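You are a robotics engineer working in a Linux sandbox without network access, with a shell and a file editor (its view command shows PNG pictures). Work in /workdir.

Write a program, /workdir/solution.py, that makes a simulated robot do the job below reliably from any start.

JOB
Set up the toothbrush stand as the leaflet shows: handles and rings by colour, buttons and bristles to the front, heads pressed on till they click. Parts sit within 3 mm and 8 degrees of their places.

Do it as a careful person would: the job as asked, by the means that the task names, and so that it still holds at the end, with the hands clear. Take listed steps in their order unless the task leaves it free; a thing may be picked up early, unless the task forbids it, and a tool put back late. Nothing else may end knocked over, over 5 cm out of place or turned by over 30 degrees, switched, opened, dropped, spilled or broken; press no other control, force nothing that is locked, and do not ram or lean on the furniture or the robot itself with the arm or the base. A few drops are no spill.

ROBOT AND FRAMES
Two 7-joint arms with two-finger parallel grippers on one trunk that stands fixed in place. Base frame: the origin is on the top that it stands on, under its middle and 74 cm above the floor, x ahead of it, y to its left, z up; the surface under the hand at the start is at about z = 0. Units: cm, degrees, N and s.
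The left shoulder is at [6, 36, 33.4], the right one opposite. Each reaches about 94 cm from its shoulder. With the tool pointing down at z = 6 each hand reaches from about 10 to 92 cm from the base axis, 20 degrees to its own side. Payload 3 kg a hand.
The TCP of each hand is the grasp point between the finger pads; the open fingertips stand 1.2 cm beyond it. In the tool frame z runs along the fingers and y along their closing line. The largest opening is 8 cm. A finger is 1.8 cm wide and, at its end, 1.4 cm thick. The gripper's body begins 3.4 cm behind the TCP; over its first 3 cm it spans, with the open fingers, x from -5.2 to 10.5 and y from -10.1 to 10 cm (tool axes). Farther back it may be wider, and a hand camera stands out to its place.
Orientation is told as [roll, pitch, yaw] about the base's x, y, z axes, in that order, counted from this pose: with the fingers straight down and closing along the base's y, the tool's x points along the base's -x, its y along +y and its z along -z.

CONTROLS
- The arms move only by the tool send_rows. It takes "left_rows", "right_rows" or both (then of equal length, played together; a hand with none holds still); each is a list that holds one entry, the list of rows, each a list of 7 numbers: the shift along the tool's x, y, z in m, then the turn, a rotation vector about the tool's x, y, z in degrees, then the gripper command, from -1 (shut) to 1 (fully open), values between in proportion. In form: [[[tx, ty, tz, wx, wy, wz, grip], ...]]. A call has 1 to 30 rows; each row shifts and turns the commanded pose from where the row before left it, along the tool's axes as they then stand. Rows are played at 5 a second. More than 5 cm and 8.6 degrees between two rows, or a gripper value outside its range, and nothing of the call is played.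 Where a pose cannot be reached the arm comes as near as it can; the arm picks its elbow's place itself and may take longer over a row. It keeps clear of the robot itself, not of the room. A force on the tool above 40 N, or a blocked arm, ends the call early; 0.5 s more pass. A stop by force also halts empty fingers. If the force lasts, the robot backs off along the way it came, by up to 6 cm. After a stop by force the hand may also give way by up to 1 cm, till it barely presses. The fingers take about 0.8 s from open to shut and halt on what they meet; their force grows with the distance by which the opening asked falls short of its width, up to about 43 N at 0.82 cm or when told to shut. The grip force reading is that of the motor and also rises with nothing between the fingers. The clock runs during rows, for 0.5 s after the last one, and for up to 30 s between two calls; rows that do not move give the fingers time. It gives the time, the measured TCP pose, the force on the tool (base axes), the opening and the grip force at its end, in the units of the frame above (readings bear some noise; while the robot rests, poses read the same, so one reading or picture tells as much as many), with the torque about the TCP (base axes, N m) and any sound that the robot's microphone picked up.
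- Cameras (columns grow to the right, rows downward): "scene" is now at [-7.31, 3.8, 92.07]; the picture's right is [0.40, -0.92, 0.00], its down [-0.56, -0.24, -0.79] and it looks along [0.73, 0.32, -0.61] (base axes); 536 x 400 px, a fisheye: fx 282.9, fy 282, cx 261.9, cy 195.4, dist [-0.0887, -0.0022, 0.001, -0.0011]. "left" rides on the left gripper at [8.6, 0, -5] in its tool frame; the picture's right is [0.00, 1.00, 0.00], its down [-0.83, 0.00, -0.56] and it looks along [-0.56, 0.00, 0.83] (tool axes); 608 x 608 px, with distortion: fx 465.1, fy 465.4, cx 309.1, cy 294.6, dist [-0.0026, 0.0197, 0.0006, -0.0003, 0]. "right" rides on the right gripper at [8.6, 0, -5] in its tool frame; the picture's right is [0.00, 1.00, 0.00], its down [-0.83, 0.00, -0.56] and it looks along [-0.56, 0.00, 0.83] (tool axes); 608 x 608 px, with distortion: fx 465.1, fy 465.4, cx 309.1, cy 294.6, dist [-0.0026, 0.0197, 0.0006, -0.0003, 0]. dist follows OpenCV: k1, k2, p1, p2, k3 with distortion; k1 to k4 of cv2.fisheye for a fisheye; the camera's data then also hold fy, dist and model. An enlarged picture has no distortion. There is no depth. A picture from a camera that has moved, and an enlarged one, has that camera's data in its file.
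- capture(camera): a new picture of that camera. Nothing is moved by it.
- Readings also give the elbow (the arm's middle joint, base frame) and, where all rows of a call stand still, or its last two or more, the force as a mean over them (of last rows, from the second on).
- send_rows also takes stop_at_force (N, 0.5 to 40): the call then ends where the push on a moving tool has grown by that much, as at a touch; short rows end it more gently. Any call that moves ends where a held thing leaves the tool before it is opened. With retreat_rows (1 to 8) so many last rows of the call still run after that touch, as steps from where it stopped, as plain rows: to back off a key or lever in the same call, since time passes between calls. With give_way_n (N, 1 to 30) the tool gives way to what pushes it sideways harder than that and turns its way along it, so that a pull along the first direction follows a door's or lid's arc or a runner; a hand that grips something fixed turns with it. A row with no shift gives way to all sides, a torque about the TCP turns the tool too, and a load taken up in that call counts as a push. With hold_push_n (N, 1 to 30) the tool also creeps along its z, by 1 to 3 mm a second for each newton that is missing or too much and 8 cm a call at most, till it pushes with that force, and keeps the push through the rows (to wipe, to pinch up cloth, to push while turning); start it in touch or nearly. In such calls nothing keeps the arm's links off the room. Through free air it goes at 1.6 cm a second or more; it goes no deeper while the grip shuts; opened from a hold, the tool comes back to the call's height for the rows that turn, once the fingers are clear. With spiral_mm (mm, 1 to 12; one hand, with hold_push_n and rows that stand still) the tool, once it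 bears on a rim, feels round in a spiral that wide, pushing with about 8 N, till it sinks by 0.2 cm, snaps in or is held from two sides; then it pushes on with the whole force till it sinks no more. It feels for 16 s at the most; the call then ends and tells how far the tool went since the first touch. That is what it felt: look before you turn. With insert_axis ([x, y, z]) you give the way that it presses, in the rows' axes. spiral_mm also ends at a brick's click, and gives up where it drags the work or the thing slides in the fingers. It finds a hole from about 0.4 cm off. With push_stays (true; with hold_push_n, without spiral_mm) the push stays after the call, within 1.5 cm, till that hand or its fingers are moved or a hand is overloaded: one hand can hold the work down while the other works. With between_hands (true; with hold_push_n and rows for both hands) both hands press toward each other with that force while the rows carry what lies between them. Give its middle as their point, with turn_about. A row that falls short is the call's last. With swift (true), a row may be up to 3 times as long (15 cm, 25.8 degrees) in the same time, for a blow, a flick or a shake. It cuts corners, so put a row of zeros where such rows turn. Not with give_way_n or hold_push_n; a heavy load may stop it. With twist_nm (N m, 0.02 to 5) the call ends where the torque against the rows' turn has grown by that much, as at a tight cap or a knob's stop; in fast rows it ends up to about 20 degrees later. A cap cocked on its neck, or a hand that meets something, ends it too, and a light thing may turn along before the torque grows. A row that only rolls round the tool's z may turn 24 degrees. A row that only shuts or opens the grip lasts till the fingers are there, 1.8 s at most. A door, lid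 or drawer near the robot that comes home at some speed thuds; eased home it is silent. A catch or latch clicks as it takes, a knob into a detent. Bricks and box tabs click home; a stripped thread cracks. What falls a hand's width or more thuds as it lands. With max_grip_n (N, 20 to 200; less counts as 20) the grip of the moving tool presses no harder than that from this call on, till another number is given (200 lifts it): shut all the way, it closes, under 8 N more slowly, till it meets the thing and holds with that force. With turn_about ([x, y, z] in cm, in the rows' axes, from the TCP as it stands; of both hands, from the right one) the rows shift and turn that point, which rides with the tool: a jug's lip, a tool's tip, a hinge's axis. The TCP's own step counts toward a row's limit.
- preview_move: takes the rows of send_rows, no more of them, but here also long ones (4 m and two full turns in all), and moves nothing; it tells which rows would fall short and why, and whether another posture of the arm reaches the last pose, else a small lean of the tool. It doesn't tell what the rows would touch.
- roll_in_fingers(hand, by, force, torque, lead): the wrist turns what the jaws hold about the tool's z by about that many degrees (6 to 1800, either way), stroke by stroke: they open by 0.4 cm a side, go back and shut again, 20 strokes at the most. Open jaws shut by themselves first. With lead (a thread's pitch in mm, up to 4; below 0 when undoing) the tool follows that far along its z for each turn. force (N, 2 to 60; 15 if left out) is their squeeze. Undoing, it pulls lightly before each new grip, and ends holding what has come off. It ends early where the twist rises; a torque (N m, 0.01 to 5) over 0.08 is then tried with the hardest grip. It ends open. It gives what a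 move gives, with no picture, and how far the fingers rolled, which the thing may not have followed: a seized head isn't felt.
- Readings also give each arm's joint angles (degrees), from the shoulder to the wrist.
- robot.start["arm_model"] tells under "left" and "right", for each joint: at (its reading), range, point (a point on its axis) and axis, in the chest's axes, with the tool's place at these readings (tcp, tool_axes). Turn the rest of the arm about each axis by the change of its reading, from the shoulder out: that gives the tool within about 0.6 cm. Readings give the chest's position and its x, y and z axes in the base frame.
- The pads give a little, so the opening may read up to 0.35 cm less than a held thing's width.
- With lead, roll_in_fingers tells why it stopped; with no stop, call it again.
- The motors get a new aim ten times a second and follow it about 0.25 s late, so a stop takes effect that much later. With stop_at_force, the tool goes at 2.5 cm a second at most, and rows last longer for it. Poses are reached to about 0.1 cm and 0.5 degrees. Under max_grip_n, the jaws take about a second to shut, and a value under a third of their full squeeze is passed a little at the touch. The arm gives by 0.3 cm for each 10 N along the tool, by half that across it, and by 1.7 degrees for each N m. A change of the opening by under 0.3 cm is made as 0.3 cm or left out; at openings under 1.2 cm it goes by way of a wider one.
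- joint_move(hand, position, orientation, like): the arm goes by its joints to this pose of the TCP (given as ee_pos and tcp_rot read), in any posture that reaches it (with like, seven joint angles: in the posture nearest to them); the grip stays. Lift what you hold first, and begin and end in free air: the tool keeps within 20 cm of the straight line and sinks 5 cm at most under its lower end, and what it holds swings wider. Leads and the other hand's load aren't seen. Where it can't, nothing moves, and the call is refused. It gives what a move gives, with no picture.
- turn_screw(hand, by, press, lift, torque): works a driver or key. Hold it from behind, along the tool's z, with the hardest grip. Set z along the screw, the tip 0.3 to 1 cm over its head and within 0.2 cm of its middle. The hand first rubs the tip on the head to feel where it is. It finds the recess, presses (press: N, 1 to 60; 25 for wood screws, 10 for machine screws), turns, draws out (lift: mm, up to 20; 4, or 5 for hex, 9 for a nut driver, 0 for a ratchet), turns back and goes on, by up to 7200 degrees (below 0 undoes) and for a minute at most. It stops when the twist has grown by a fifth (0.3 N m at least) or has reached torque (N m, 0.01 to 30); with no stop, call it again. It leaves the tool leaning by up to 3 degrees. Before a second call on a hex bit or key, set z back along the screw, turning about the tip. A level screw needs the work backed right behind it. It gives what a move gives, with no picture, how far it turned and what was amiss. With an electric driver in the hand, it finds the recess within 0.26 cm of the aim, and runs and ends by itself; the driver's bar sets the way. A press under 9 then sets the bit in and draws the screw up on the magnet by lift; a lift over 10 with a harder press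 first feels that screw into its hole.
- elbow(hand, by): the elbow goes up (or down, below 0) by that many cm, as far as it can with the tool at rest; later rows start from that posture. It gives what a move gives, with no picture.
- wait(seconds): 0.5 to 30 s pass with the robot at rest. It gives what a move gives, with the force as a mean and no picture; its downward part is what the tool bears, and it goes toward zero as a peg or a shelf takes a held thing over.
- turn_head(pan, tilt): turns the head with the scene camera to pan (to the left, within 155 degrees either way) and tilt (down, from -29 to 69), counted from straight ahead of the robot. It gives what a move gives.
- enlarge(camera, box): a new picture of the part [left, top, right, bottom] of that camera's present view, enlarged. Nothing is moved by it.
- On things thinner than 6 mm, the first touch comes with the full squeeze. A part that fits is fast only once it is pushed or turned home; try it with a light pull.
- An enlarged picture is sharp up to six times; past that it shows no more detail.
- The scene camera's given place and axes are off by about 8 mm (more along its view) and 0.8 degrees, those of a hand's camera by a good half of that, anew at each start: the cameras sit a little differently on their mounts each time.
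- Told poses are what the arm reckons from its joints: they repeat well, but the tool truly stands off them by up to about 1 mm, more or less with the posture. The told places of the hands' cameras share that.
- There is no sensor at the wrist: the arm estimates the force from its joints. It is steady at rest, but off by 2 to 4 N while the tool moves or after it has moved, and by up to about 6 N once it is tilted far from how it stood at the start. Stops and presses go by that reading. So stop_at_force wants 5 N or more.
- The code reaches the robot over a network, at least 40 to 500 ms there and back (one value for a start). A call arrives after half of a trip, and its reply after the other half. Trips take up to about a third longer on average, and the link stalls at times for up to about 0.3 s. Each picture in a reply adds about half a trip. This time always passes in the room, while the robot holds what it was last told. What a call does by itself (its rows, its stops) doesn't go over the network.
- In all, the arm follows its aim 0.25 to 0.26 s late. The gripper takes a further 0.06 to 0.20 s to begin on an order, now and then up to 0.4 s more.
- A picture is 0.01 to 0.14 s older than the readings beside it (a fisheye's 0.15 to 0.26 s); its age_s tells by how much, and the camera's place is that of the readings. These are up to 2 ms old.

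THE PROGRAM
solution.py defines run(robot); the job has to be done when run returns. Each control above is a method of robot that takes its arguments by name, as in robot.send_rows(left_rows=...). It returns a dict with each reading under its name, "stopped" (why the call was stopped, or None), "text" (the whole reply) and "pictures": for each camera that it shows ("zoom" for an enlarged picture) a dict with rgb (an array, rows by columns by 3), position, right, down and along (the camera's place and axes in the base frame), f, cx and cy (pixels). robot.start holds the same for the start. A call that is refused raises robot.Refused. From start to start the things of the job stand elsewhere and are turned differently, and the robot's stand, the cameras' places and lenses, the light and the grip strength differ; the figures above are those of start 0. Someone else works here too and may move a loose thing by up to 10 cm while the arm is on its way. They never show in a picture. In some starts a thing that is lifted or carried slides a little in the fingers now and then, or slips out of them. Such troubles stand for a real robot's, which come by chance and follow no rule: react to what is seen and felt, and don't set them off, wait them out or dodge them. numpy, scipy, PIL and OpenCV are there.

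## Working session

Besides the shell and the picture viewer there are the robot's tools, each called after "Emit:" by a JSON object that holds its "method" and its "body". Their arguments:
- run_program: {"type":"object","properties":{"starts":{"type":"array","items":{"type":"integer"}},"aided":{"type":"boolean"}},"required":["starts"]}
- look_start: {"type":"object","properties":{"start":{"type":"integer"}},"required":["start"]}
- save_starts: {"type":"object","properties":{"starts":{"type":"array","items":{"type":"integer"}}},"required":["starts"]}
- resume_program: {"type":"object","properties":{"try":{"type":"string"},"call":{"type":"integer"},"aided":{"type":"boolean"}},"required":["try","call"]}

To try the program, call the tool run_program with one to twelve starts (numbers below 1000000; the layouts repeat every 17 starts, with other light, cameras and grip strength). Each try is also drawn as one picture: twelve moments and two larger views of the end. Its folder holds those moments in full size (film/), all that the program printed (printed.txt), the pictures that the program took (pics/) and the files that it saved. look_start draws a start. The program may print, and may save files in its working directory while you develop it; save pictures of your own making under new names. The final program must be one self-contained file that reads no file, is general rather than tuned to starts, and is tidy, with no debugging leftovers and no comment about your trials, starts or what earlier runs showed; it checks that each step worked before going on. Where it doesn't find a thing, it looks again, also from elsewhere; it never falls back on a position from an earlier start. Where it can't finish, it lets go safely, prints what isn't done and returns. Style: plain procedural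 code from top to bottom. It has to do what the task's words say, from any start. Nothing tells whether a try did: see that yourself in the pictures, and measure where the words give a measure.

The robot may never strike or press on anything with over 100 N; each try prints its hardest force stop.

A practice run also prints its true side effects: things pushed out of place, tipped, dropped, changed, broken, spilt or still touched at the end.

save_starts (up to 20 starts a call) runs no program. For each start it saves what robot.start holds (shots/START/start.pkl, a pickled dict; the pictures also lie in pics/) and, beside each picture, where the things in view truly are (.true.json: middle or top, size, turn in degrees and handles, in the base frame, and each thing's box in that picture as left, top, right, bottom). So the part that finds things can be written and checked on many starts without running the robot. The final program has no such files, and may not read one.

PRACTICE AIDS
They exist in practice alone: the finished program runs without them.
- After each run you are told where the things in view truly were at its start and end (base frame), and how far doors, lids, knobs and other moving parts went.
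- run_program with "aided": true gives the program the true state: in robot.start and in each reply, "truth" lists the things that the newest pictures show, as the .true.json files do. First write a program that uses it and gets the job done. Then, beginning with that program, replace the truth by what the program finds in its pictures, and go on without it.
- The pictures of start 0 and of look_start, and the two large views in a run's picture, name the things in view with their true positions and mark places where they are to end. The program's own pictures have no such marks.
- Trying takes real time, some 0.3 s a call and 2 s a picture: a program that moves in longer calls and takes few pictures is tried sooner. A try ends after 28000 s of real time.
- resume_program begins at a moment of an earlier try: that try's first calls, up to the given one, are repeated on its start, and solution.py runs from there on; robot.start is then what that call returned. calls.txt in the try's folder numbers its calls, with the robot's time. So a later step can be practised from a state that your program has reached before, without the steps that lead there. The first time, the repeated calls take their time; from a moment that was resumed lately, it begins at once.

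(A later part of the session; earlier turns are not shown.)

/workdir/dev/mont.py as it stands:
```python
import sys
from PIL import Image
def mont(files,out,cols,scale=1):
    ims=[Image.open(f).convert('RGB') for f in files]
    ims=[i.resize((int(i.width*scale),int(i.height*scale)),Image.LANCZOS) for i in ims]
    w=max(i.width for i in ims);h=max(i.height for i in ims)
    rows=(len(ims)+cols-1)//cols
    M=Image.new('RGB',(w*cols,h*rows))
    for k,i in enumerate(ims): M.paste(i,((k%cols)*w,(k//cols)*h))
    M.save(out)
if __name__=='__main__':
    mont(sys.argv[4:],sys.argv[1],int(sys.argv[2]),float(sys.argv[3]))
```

View /workdir/view/a.png

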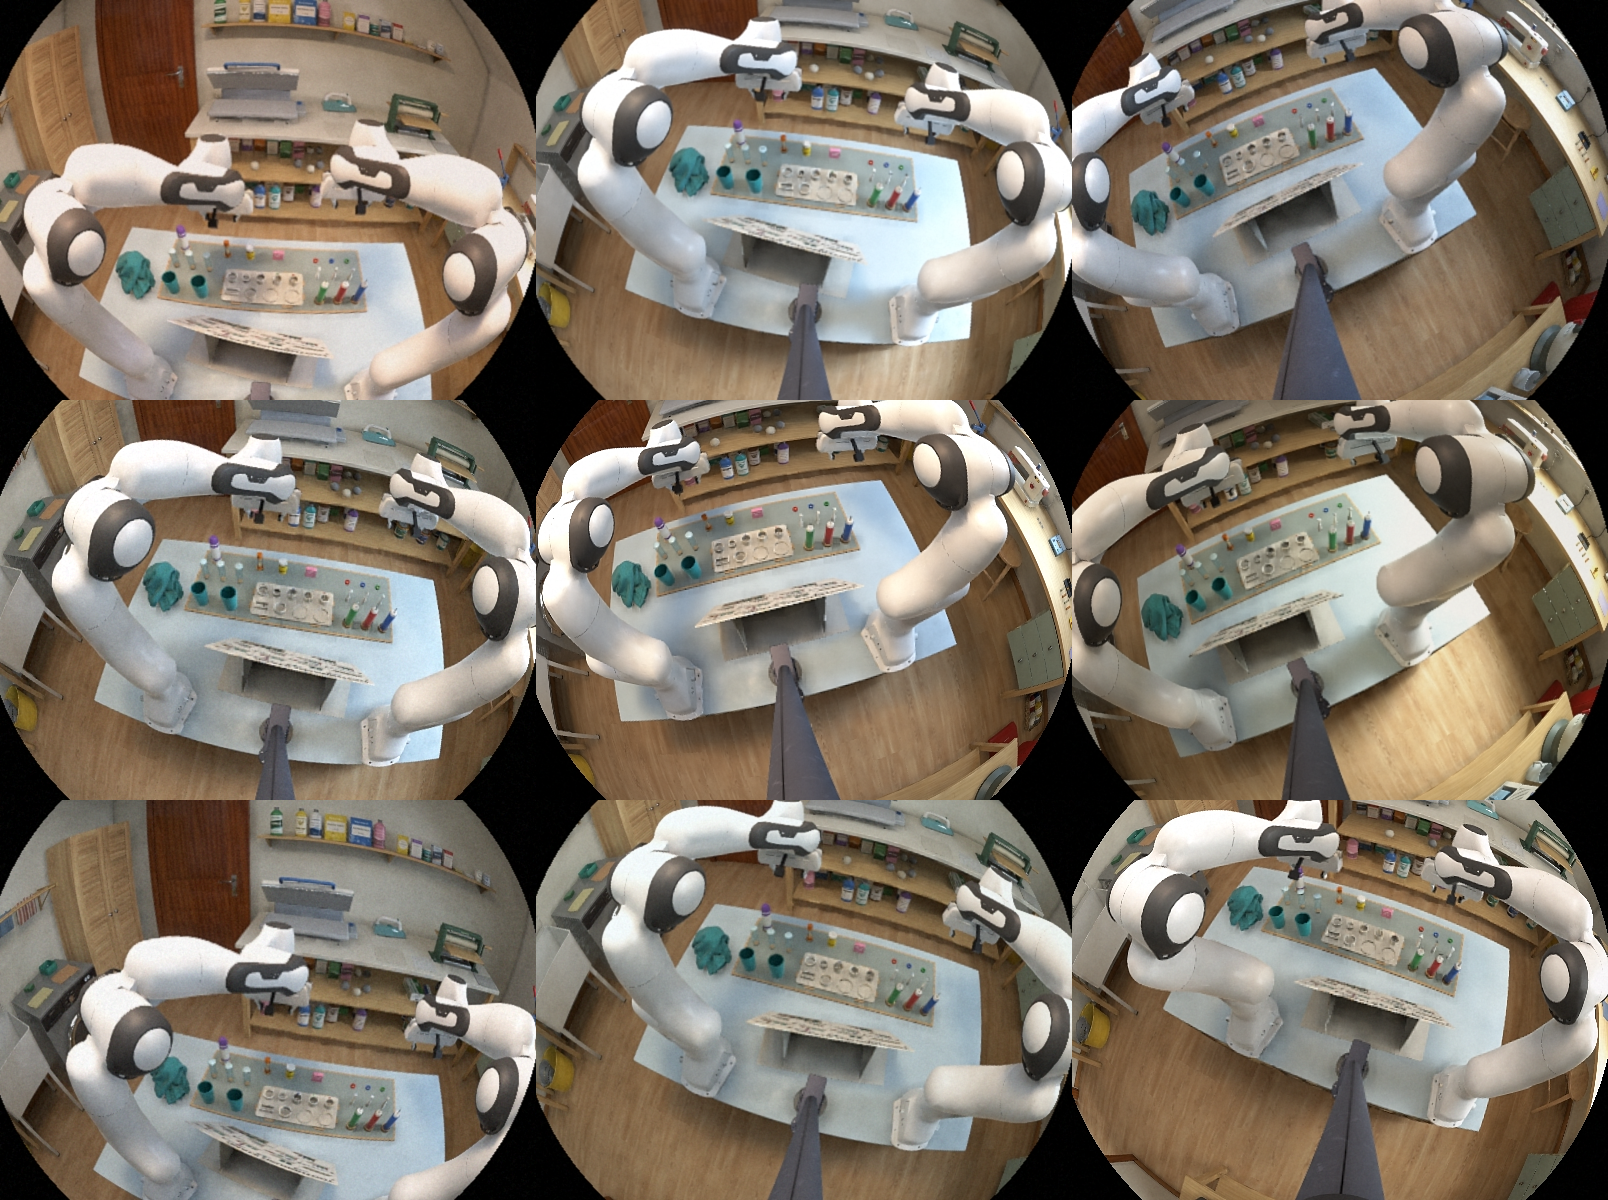

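```bash
cd /workdir; python3 - <<'E'
import json,pickle
for s in range(13,17):
    d=pickle.load(open(f'shots/{s}/start.pkl','rb'))
    T={}
    for c in ['scene','left','right']:
        for t in json.load(open(f'shots/{s}/pics/000_{c}.true.json'))['things']:
            T[(t['name'],tuple(t.get('centre',t.get('top',[]))))]=t
    print(s,d['left_ee_pos'],d['right_ee_pos'],d['head pan, tilt'],d['pictures']['scene']['position'],d['chest position'])
    print('   ',[(k[0][:9],k[1],t.get('yaw')) if 'yaw' in t else t for k,t in sorted(T.items())])
E
python3 dev/mont.py view/a.png 3 1 shots/{11,12,13,14,15,16}/pics/000_scene.png
python3 dev/mont.py view/b.png 4 0.7 shots/{1,2,3,4,5,6,7,8,9,10,11,12}/pics/000_right.png
python3 dev/mont.py view/c.png 4 0.7 shots/{1,2,3,4,5,6,7,8,9,10,11,12}/pics/000_left.png
```

```text
13 [63.13, 24.65, 35.84] [59.36, -32.11, 32.06] [18.4, 39.4] [-7.13  2.95 91.76] [-0.0, -0.01, 33.41]
    [('brush hea', (51.7, -31.0, 4.4), 90.0), ('dental pi', (60.6, 8.0, 4.1), 90.0), ('floss cas', (60.6, -3.0, 3.2), 90.0), ('marker ri', (60.1, -31.0, 1.3), 90.0), ('marker ri', (60.1, -24.5, 1.3), 90.0), ('marker ri', (60.1, -18.0, 1.3), 90.0), ('rinsing c', (41.6, 24.0, 5.2), 90.0), ('rinsing c', (41.6, 35.0, 5.2), 90.0), ('sand time', (60.6, 17.0, 5.2), 90.0), ('toothbrus', (41.6, -32.5, 8.4), 90.0), ('toothbrus', (41.6, -25.5, 8.4), 90.0), ('toothbrus', (41.6, -18.5, 8.4), 90.0), ('toothpast', (61.6, 35.0, 7.7), 90.0), ('travel co', (52.6, 23.0, 5.9), 90.0), ('travel co', (52.6, 29.8, 5.9), 90.0), ('travel co', (52.6, 36.6, 5.9), 90.0)]
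14 [57.94, 23.14, 32.48] [51.14, -33.34, 26.8] [23.5, 63.8] [-9.87  2.66 88.28] [-0.0, 0.0, 33.41]
    [('brush hea', (21.7, -23.1, 4.4), 45.0), ('dental pi', (55.6, -1.9, 4.1), 45.0), ('floss cas', (47.8, -9.6, 3.2), 45.0), ('rinsing c', (53.5, 22.9, 5.2), 45.0), ('rinsing c', (61.2, 30.7, 5.2), 45.0), ('sand time', (61.9, 4.5, 5.2), 45.0), {'name': 'teal t-shirt', 'centre': [77.2, 41.1, 3.2], 'corners': [[65.6, 46.1, 0.8], [67.1, 37.3, 0.2], [89.3, 39.1, 0.4], [88.0, 44.6, 0.4]], 'top_z': 11.1, 'own_corners': [[82.5, 47.0, 0.1], [78.0, 41.3, 0.1], [66.8, 44.6, 0.1], [86.6, 39.5, 0.1]], 'lies_open': 0.21, 'neck': [69.7, 36.8, 0.5]}, ('toothbrus', (13.5, -17.0, 8.4), 45.0), ('toothbrus', (18.5, -12.1, 8.4), 45.0), ('toothbrus', (23.4, -7.1, 8.4), 45.0), ('toothbrus', (28.8, 31.4, 13.3), 53.0), ('toothbrus', (41.1, 4.2, 2.8), 45.0), ('toothpast', (75.4, 16.5, 7.7), 45.0), ('travel co', (60.5, 14.4, 5.9), 45.0), ('travel co', (65.3, 19.2, 5.9), 45.0), ('travel co', (70.2, 24.0, 5.9), 45.0)]
15 [52.44, 20.82, 34.06] [62.56, -27.39, 28.51] [-3.3, 54.6] [-8.16 -0.45 89.45] [0.02, -0.0, 33.41]
    [('dental pi', (55.6, -1.8, 4.1), 45.0), ('floss cas', (47.8, -9.6, 3.2), 45.0), ('rinsing c', (53.5, 22.9, 5.2), 45.0), ('rinsing c', (61.2, 30.7, 5.2), 45.0), ('sand time', (61.9, 4.5, 5.2), 45.0), {'name': 'teal t-shirt', 'centre': [77.2, 41.1, 3.2], 'corners': [[65.6, 46.1, 0.8], [67.1, 37.3, 0.2], [89.3, 39.1, 0.4], [88.0, 44.6, 0.4]], 'top_z': 11.1, 'own_corners': [[82.5, 47.0, 0.1], [78.0, 41.3, 0.1], [66.8, 44.6, 0.1], [86.5, 39.6, 0.1]], 'lies_open': 0.21, 'neck': [69.7, 36.8, 0.5]}, ('toothbrus', (45.0, 0.3, 1.3), 45.0), ('toothbrus', (13.5, -17.0, 8.4), 45.0), ('toothbrus', (18.5, -12.1, 8.4), 45.0), ('toothbrus', (23.4, -7.1, 8.4), 45.0), ('toothbrus', (29.5, 30.5, 13.3),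 48.0), ('toothbrus', (41.1, 4.2, 2.8), 45.0), ('toothpast', (75.4, 16.5, 7.7), 45.0), ('travel co', (60.5, 14.4, 5.9), 45.0), ('travel co', (65.3, 19.2, 5.9), 45.0), ('travel co', (70.1, 24.0, 5.9), 45.0)]
16 [63.11, 25.39, 26.53] [51.59, -29.76, 28.69] [10.4, 50.3] [-7.8   1.51 90.07] [-0.01, -0.0, 33.38]
    [('brush hea', (21.7, -23.1, 4.4), 45.0), ('dental pi', (55.6, -1.9, 4.1), 45.0), ('floss cas', (47.8, -9.6, 3.2), 45.0), ('rinsing c', (53.5, 22.9, 5.2), 45.0), ('rinsing c', (61.2, 30.7, 5.2), 45.0), ('sand time', (61.9, 4.5, 5.2), 45.0), {'name': 'teal t-shirt', 'centre': [77.2, 41.1, 3.2], 'corners': [[65.6, 46.1, 0.8], [67.1, 37.3, 0.2], [89.3, 39.1, 0.4], [88.0, 44.6, 0.4]], 'top_z': 11.1, 'own_corners': [[82.5, 47.0, 0.1], [78.0, 41.3, 0.1], [66.8, 44.6, 0.1], [86.6, 39.5, 0.1]], 'lies_open': 0.21, 'neck': [69.7, 36.8, 0.5]}, ('toothbrus', (13.5, -17.0, 8.4), 45.0), ('toothbrus', (18.5, -12.1, 8.4), 45.0), ('toothbrus', (23.4, -7.1, 8.4), 45.0), ('toothbrus', (28.9, 32.7, 13.3), 51.0), ('toothbrus', (41.1, 4.2, 2.8), 45.0), ('toothpast', (75.4, 16.5, 7.7), 45.0), ('travel co', (60.5, 14.4, 5.9), 45.0), ('travel co', (65.3, 19.2, 5.9), 45.0), ('travel co', (70.2, 24.0, 5.9), 45.0)]
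```

View /workdir/view/a.png

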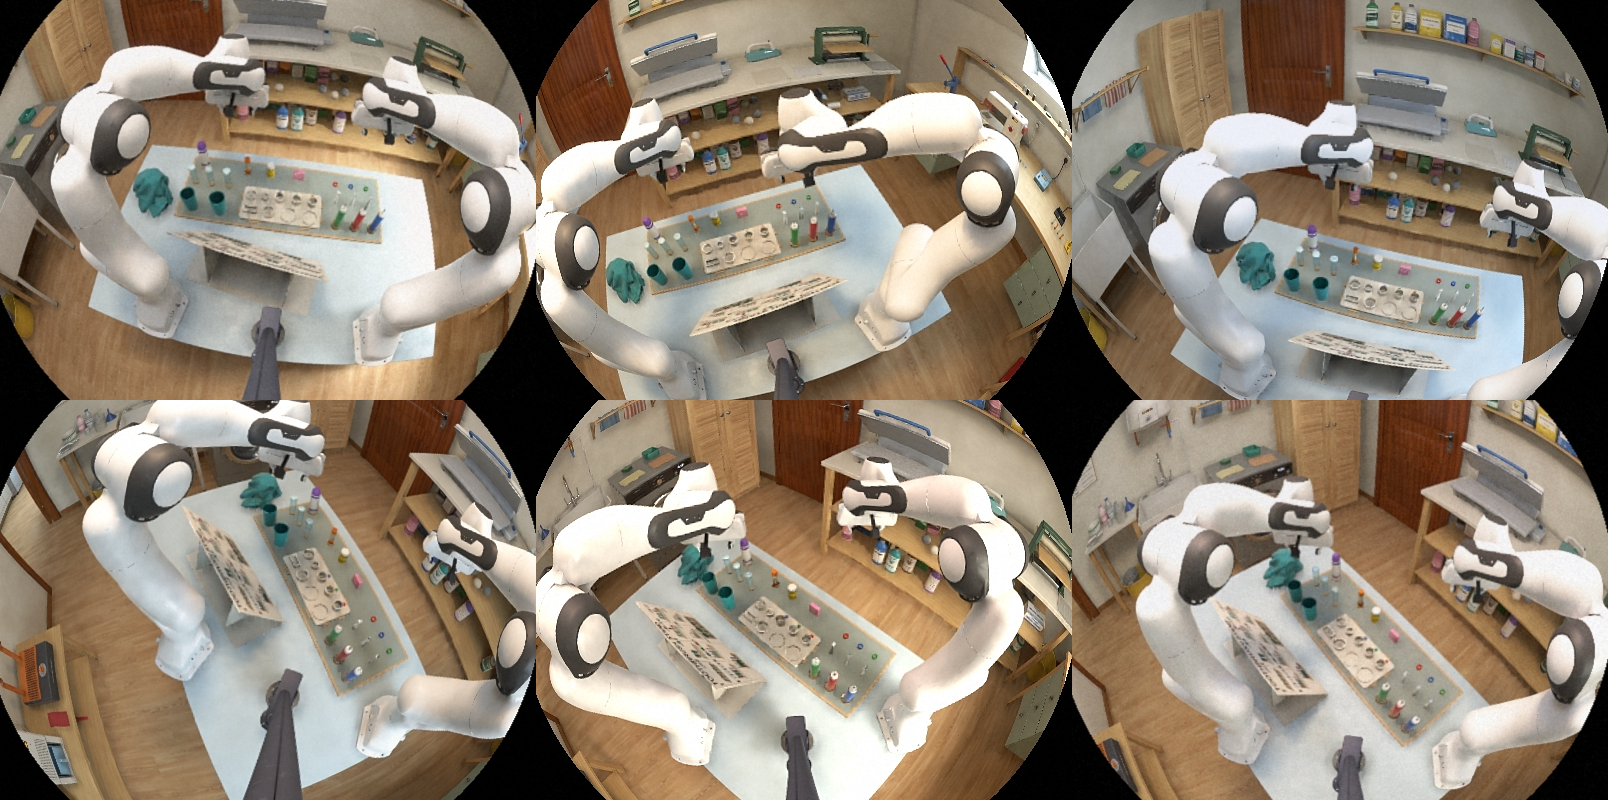

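View /workdir/view/b.png

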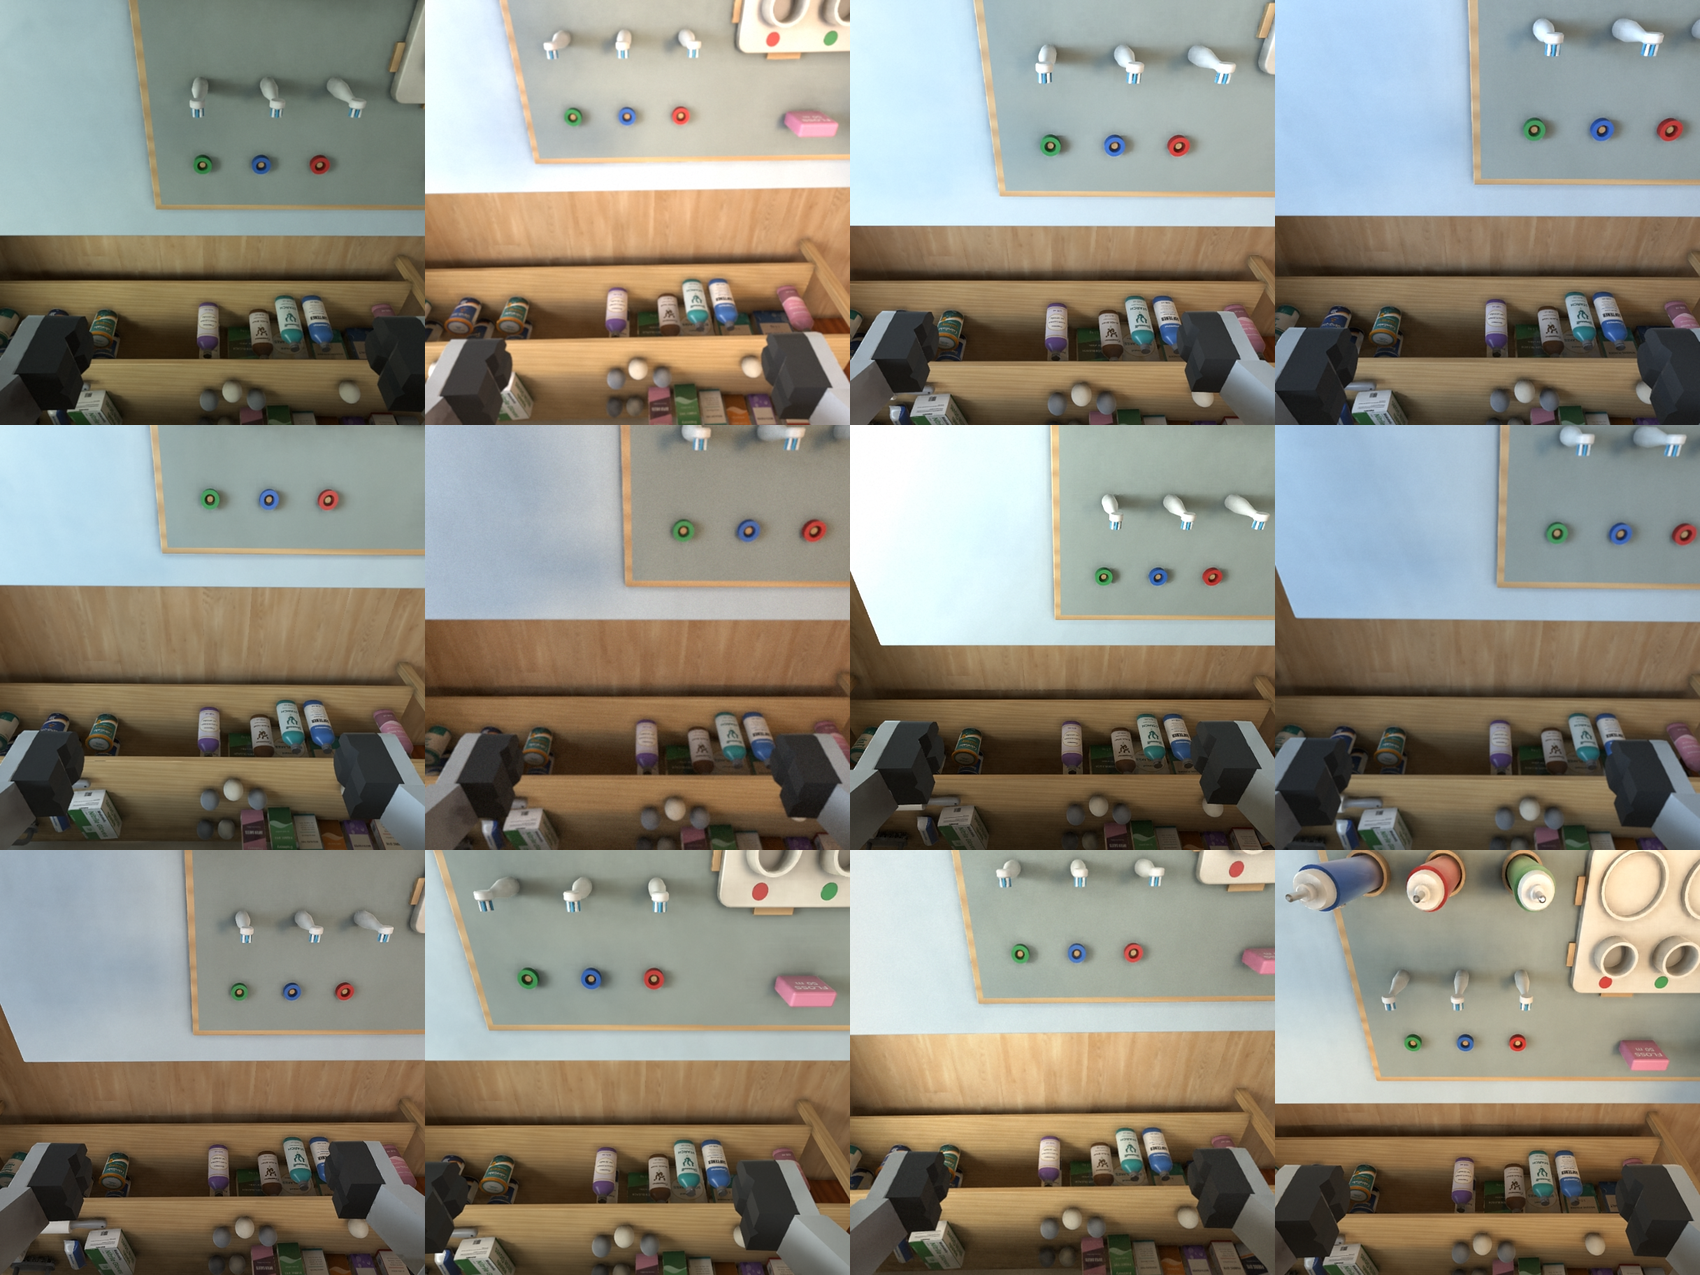

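```bash
cd /workdir; cat > dev/base.py <<'E'
import numpy as np, cv2, json, pickle
from scipy.spatial.transform import Rotation as Rot
R0=np.diag([-1.,1.,-1.])
def rot(rpy): return Rot.from_euler('xyz',rpy,degrees=True).as_matrix()@R0
def pose(r,h): return np.array(r[h+'_ee_pos'],float), rot(r[h+'_tcp_rot'])
def rows_to(p,R,p2,R2,g,step=4.0,turn=8.0,nmin=1):
    rv=Rot.from_matrix(R.T@R2).as_rotvec(degrees=True)
    n=max(nmin,int(np.ceil(max(np.linalg.norm(p2-p)/step,np.linalg.norm(rv)/turn))))
    out=[];Rc=R.copy();dR=Rot.from_rotvec(rv/n,degrees=True).as_matrix()
    for i in range(n):
        out.append([*(Rc.T@(p2-p)/n/100).tolist(),*(rv/n).tolist(),g]);Rc=Rc@dR
    return out
class S: last=None
def go(robot,h,p2,rpy,g=1,step=4.0,turn=8.0,**kw):
    p,R=pose(S.last,h)
    rows=rows_to(p,R,np.array(p2,float),rot(rpy),g,step,turn)
    for i in range(0,len(rows),30):
        S.last=robot.send_rows(**{h+'_rows':[rows[i:i+30]]},**kw)
    r=S.last
    print('go',h,p2,rpy,'->',r[h+'_ee_pos'],r[h+'_tcp_rot'],r[h+'_force'],r[h+'_grip_width'],r[h+'_joint angles'],r['stopped'],list(r.get('pictures',{})),r['clock'])
    return r
E
cat dev/base.py > solution.py; cat >> solution.py <<'E'
def run(robot):
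    S.last=robot.start
    go(robot,'left',[55,17,40],[0,0,0])
    print(S.last['text'])
    go(robot,'right',[53,-35,35],[0,0,0])
    go(robot,'left',[55,15,40],[0,0,90])
    go(robot,'left',[50,12,36],[0,0,179])
    r=robot.capture(camera='left'); print(r['text'], r.keys())
    go(robot,'left',[45,12,28],[0,-30,179])
    robot.capture(camera='left')
    r=robot.enlarge(camera='left',box=[100,100,500,500]); print(r['text'], {k:v for k,v in r['pictures']['zoom'].items() if k!='rgb'}, r['pictures']['zoom']['rgb'].shape)
    robot.capture(camera='scene')
E
```

```text
(no output)
```

Emit:
{"method": "run_program", "body": {"starts": [0], "aided": true}}

```text
start 0: the program ran to its end; ended at 13 s after 9 calls; force stops 0; side effects: brush stand leaflet is still touched; picture: runs/003_start0/film.png
truly, at the start (base frame, cm): toothbrush handle middle [41.6, -25.5, 8.4], turned 90.0 degrees; marker ring middle [60.1, -18.0, 1.3], turned 90.0 degrees; travel cover middle [52.6, 23.0, 5.9], turned 90.0 degrees; toothbrush handle middle [41.6, -18.5, 8.4], turned 90.0 degrees; marker ring middle [60.1, -31.0, 1.3], turned 90.0 degrees; travel cover middle [52.6, 29.8, 5.9], turned 90.0 degrees; toothbrush handle middle [41.6, -32.5, 8.4], turned 90.0 degrees; marker ring middle [60.1, -24.5, 1.3], turned 90.0 degrees; travel cover middle [52.6, 36.6, 5.9], turned 90.0 degrees; rinsing cup middle [41.6, 24.0, 5.2], turned 90.0 degrees; rinsing cup middle [41.6, 35.0, 5.2], turned 90.0 degrees; toothpaste pump middle [61.6, 35.0, 7.7], turned 90.0 degrees; sand timer middle [60.6, 17.0, 5.2], turned 90.0 degrees; dental pick pot middle [60.6, 8.0, 4.1], turned 90.0 degrees; floss case middle [60.6, -3.0, 3.2], turned 90.0 degrees; brush head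 middle [51.7, -31.0, 4.4], turned 90.0 degrees
truly, at the end (base frame, cm): toothbrush handle middle [41.6, -25.5, 8.4], turned 90.0 degrees; marker ring middle [60.1, -18.0, 1.3], turned 90.0 degrees; travel cover middle [52.6, 23.0, 5.9], turned 90.0 degrees; toothbrush handle middle [41.6, -18.5, 8.4], turned 90.0 degrees; marker ring middle [60.1, -31.0, 1.3], turned 90.0 degrees; travel cover middle [52.6, 29.8, 5.9], turned 90.0 degrees; toothbrush handle middle [41.6, -32.5, 8.4], turned 90.0 degrees; marker ring middle [60.1, -24.5, 1.3], turned 90.0 degrees; travel cover middle [52.6, 36.6, 5.9], turned 90.0 degrees; rinsing cup middle [41.6, 24.0, 5.2], turned 90.0 degrees; rinsing cup middle [41.6, 35.0, 5.2], turned 90.0 degrees; toothpaste pump middle [61.6, 35.0, 7.7], turned 90.0 degrees; sand timer middle [60.6, 17.0, 5.2], turned 90.0 degrees; dental pick pot middle [60.6, 8.0, 4.1], turned 90.0 degrees; brush head middle [51.7, -31.0, 4.4], turned 90.0 degrees; brush head middle [51.7, -24.5, 4.4], turned 90.0 degrees
go left [55, 17, 40] [0, 0, 0] -> [54.98, 16.96, 40.06] [0.0, 0.0, 0.0] [1.0, -0.3, -1.6] 7.99 [15.1, -6.2, 5.9, 115.6, 0.6, 70.7, 20.7] None [] 1.2
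clock: 1.2
left_ee_pos: [54.98, 16.96, 40.06]
left_tcp_rot: [0.0, 0.0, 0.0]
left_force: [1.0, -0.3, -1.6]
left_moment: [-0.04, 0.17, -0.44]
left_grip_width: 7.99
left_grasp_force: 0.1
left_joint angles: [15.1, -6.2, 5.9, 115.6, 0.6, 70.7, 20.7]
left_elbow: [10.31, 34.01, 65.68]
right_ee_pos: [53.16, -22.67, 24.96]
right_tcp_rot: [0.0, 0.0, 0.1]
right_force: [0.1, 0.1, -0.1]
right_moment: [-0.02, 0.0, -0.01]
right_grip_width: 7.99
right_grasp_force: 0.1
right_joint angles: [10.2, -3.6, 5.6, 135.9, 0.4, 47.6, 15.4]
right_elbow: [12.0, -34.09, 65.5]
left joints allow a turn about the tool's z of: [230.0, -100.0]
chest position: [0.01, 0.0, 33.38]
chest axes: [[1.0, 0.0, 0.0], [0.0, 1.0, 0.0], [0.0, 0.0, 1.0]]
head pan, tilt: [23.6, 37.5]
go right [53, -35, 35] [0, 0, 0] -> [52.95, -35.03, 35.03] [0.1, -0.1, 0.1] [0.7, -1.0, 0.2] 7.99 [3.8, -14.2, -2.5, 131.6, -0.6, 62.5, 1.6] None [] 2.8
go left [55, 15, 40] [0, 0, 90] -> [55.04, 15.07, 40.05] [0.1, -0.1, 90.2] [-0.1, 0.4, -0.3] 7.99 [12.0, -4.9, 10.7, 114.0, 0.9, 70.9, 112.7] None [] 5.9
go left [50, 12, 36] [0, 0, 179] -> [51.95, 13.4, 38.25] [-0.2, 1.1, 143.3] [0.5, -0.8, -1.2] 7.99 [-86.8, -90.9, 56.5, 114.1, 76.8, 120.0, 119.3] stopped in row 9 (left hand): the arm was blocked (upper arm on something outside); the commanded pose is now the measured one [] 11.0
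taken dict_keys(['stopped', 'text', 'taken', 'truth', 'pictures'])
go left [45, 12, 28] [0, -30, 179] -> [51.84, 13.36, 38.64] [-0.1, 1.5, 143.5] [0.4, 0.0, -2.6] 7.99 [-87.3, -91.4, 55.6, 114.0, 77.4, 120.9, 119.4] stopped in row 2 (left hand): the arm was blocked (upper arm on something outside); the commanded pose is now the measured one [] 12.3
1.52 times; it has an f, cx and cy of its own {'position': array([58.6 ,  8.34, 44.1 ]), 'right': array([-0.5941, -0.8044,  0.0014]), 'down': array([-0.6779,  0.5015,  0.5376]), 'along': array([-0.4331,  0.3186, -0.8432]), 'f': 707.1, 'cx': 317.6, 'cy': 295.9, 'age_s': 0.048} (608, 608, 3)
```

```bash
cd /workdir; cat dev/base.py > solution.py; cat >> solution.py <<'E'
def run(robot):
    S.last=robot.start
    go(robot,'left',[55,17,40],[0,0,0])
    go(robot,'right',[53,-35,35],[0,0,0])
    print(S.last['text'])
    go(robot,'left',[55,15,40],[0,0,-90])
    go(robot,'left',[46,12,36],[0,0,-179])
    r=robot.capture(camera='left')
    go(robot,'left',[42,12,26],[0,-25,-179])
    robot.capture(camera='left')
    r=robot.enlarge(camera='left',box=[100,100,500,500])
    robot.capture(camera='scene')
E
```

```text
(no output)
```

Emit:
{"method": "run_program", "body": {"starts": [0], "aided": true}}

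```text
start 0: the program ran to its end; ended at 12 s after 9 calls; force stops 0; side effects: none; picture: runs/004_start0/film.png
truly, at the start (base frame, cm): toothbrush handle middle [41.6, -25.5, 8.4], turned 90.0 degrees; marker ring middle [60.1, -18.0, 1.3], turned 90.0 degrees; travel cover middle [52.6, 23.0, 5.9], turned 90.0 degrees; toothbrush handle middle [41.6, -18.5, 8.4], turned 90.0 degrees; marker ring middle [60.1, -31.0, 1.3], turned 90.0 degrees; travel cover middle [52.6, 29.8, 5.9], turned 90.0 degrees; toothbrush handle middle [41.6, -32.5, 8.4], turned 90.0 degrees; marker ring middle [60.1, -24.5, 1.3], turned 90.0 degrees; travel cover middle [52.6, 36.6, 5.9], turned 90.0 degrees; rinsing cup middle [41.6, 24.0, 5.2], turned 90.0 degrees; rinsing cup middle [41.6, 35.0, 5.2], turned 90.0 degrees; toothpaste pump middle [61.6, 35.0, 7.7], turned 90.0 degrees; sand timer middle [60.6, 17.0, 5.2], turned 90.0 degrees; dental pick pot middle [60.6, 8.0, 4.1], turned 90.0 degrees; floss case middle [60.6, -3.0, 3.2], turned 90.0 degrees; brush head middle [51.7, -31.0, 4.4], turned 90.0 degrees
truly, at the end (base frame, cm): toothbrush handle middle [41.6, -25.5, 8.4], turned 90.0 degrees; marker ring middle [60.1, -18.0, 1.3], turned 90.0 degrees; travel cover middle [52.6, 23.0, 5.9], turned 90.0 degrees; toothbrush handle middle [41.6, -18.5, 8.4], turned 90.0 degrees; marker ring middle [60.1, -31.0, 1.3], turned 90.0 degrees; travel cover middle [52.6, 29.8, 5.9], turned 90.0 degrees; toothbrush handle middle [41.6, -32.5, 8.4], turned 90.0 degrees; marker ring middle [60.1, -24.5, 1.3], turned 90.0 degrees; travel cover middle [52.6, 36.6, 5.9], turned 90.0 degrees; rinsing cup middle [41.6, 24.0, 5.2], turned 90.0 degrees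; rinsing cup middle [41.6, 35.0, 5.2], turned 90.0 degrees; toothpaste pump middle [61.6, 35.0, 7.7], turned 90.0 degrees; floss case middle [60.6, -3.0, 3.2], turned 90.0 degrees; brush head middle [51.7, -31.0, 4.4], turned 90.0 degrees; brush head middle [51.7, -24.5, 4.4], turned 90.0 degrees; brush head middle [51.7, -18.0, 4.4], turned 90.0 degrees
go left [55, 17, 40] [0, 0, 0] -> [54.98, 16.96, 40.06] [0.0, 0.0, 0.0] [1.0, -0.3, -1.6] 7.99 [15.1, -6.2, 5.9, 115.6, 0.6, 70.7, 20.7] None [] 1.2
go right [53, -35, 35] [0, 0, 0] -> [52.95, -35.03, 35.03] [0.1, -0.1, 0.1] [0.7, -1.0, 0.2] 7.99 [3.8, -14.2, -2.5, 131.6, -0.6, 62.5, 1.6] None [] 2.8
clock: 2.8
left_ee_pos: [54.98, 16.96, 39.98]
left_tcp_rot: [0.0, 0.0, 0.0]
left_force: [0.3, 0.1, -0.8]
left_moment: [-0.1, 0.07, -0.41]
left_grip_width: 7.99
left_grasp_force: 0.1
left_joint angles: [15.1, -6.2, 5.9, 115.6, 0.7, 70.6, 20.7]
left_elbow: [10.41, 33.9, 65.69]
right_ee_pos: [52.95, -35.03, 35.03]
right_tcp_rot: [0.1, -0.1, 0.1]
right_force: [0.7, -1.0, 0.2]
right_moment: [0.04, 0.01, -0.18]
right_grip_width: 7.99
right_grasp_force: 0.0
right_joint angles: [3.8, -14.2, -2.5, 131.6, -0.6, 62.5, 1.6]
right_elbow: [6.19, -36.29, 66.1]
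right joints allow a turn about the tool's z of: [120.0, -220.0]
chest position: [0.01, 0.0, 33.38]
chest axes: [[1.0, -0.0001, 0.0], [0.0001, 1.0, 0.0], [0.0, 0.0, 1.0]]
head pan, tilt: [23.6, 37.5]
go left [55, 15, 40] [0, 0, -90] -> [55.02, 15.03, 40.01] [-0.1, 0.1, -90.0] [0.3, 0.5, -0.4] 7.99 [19.0, -4.8, 4.0, 114.0, 0.3, 70.9, -67.1] None [] 6.0
go left [46, 12, 36] [0, 0, -179] -> [46.02, 12.02, 36.0] [0.1, 0.3, -179.2] [0.1, 1.3, 0.2] 7.99 [28.6, -15.3, 2.2, 131.3, 0.6, 63.7, -148.7] None [] 9.1
go left [42, 12, 26] [0, -25, -179] -> [41.94, 11.9, 26.02] [0.1, -25.0, -179.1] [1.4, 0.8, 2.1] 7.99 [29.1, -1.9, -0.4, 129.8, 12.6, 74.4, -156.1] None [] 11.0
```

```bash
cd /workdir; ls runs/004_start0 runs/004_start0/*/; cat runs/004_start0/calls.txt | cut -c1-200
```

```text
runs/004_start0:
calls.txt
film
film.png
pics
printed.txt
solution.py

runs/004_start0/film/:
00_0s.png
01_0s.png
02_6s.png
03_6s.png
04_6s.png
05_11s.png
06_11s.png
07_12s.png
08_12s.png
09_12s.png
10_12s.png
11_12s.png

runs/004_start0/pics/:
000_left.json
000_left.png
000_right.json
000_right.png
000_scene.json
000_scene.png
006_left.json
006_left.png
008_left.json
008_left.png
010_zoom.json
010_zoom.png
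011_scene.json
011_scene.png
1 1.2 s send_rows
2 2.8 s send_rows
3 6.0 s send_rows
4 9.1 s send_rows
5 9.3 s capture
6 11.0 s send_rows
7 11.2 s capture
8 11.5 s enlarge
9 11.9 s capture
```

View /workdir/runs/004_start0/film.png

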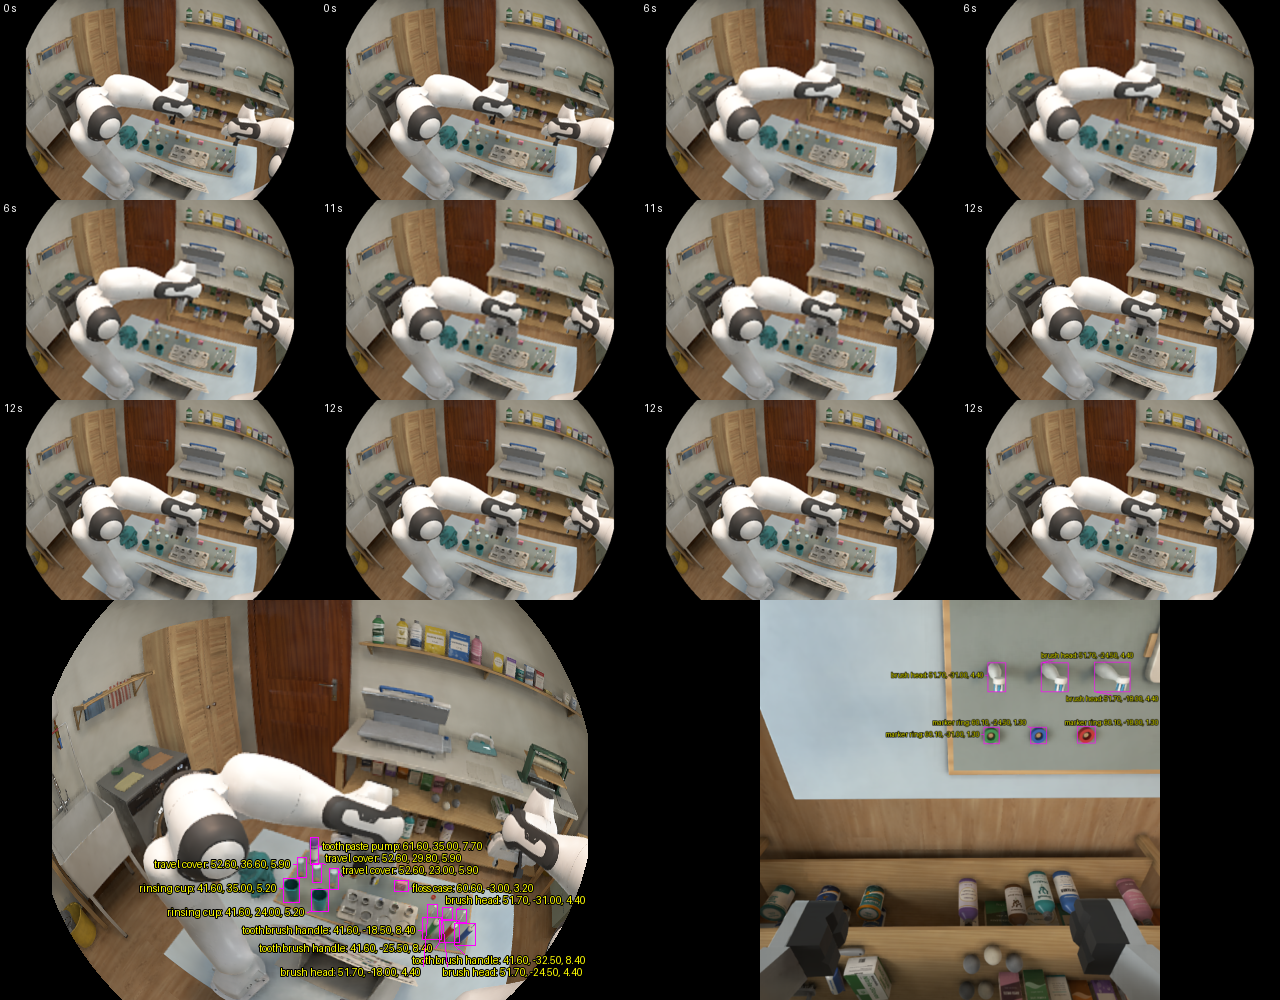

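```bash
cd /workdir; python3 - <<'E'
from PIL import Image
ims=[Image.open(f'runs/004_start0/pics/{n}.png').rotate(180) for n in ['006_left','008_left','010_zoom']]
M=Image.new('RGB',(608*3,608))
for k,i in enumerate(ims): M.paste(i,(608*k,0))
M.save('view/a.png')
E
```

```text
(no output)
```

View /workdir/view/a.png

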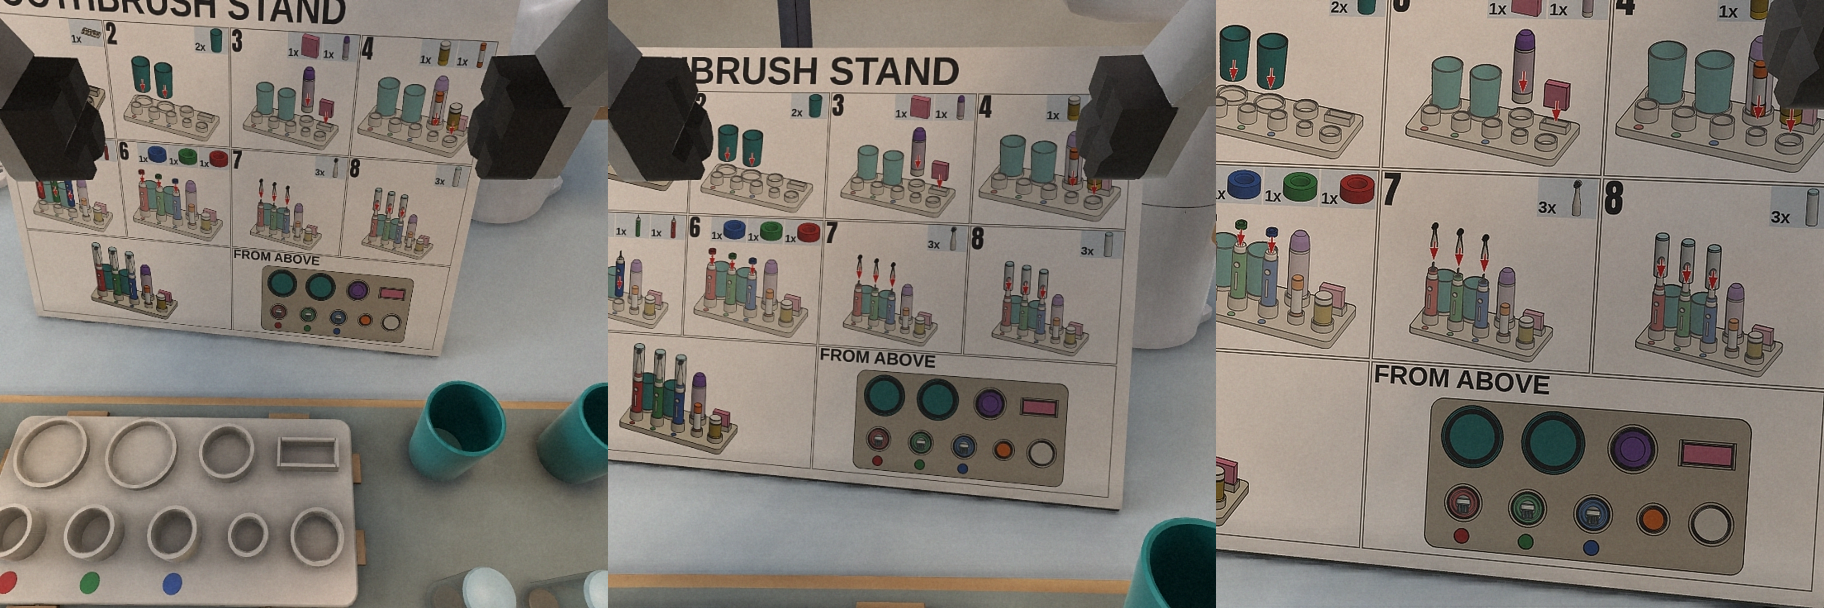

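```bash
cd /workdir; cat dev/base.py > solution.py; cat >> solution.py <<'E'
def run(robot):
    S.last=robot.start
    go(robot,'left',[55,17,40],[0,0,0])
    go(robot,'right',[53,-45,35],[0,0,0])
    go(robot,'left',[55,15,40],[0,0,-90])
    go(robot,'left',[46,12,36],[0,0,-179])
    go(robot,'left',[42,5,29],[0,-30,-179])
    robot.capture(camera='left')
    for b in [[400,330,608,538],[200,330,408,538],[0,330,208,538],[400,170,608,378],[200,170,408,378],[0,170,208,378],[400,20,608,228],[200,20,408,228],[0,20,208,228]]:
        robot.enlarge(camera='left',box=b)
    go(robot,'left',[46,5,32],[0,0,-179])
    robot.capture(camera='left')
    go(robot,'left',[58,3,20],[0,0,-179])
    robot.capture(camera='left')
    go(robot,'left',[58,3,30],[0,0,-179])
    go(robot,'left',[66,29,30],[0,0,-179])
    go(robot,'left',[66,29,20],[0,-15,-179])
    robot.capture(camera='left')
    go(robot,'left',[72,10,14],[0,-25,-179])
    robot.capture(camera='left')
    go(robot,'left',[60,35,35],[0,0,-179])
    go(robot,'right',[60,-25,35],[0,0,90])
    go(robot,'right',[60,-25,35],[0,0,179])
    go(robot,'right',[62,-25,20],[0,-20,179])
    robot.capture(camera='right')
    go(robot,'right',[62,-25,12],[0,-30,179])
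    robot.capture(camera='right')
    go(robot,'right',[66,-25,6],[0,-30,179])
    robot.capture(camera='right')
    go(robot,'right',[62,-25,30],[0,0,179])
E
```

```text
(no output)
```

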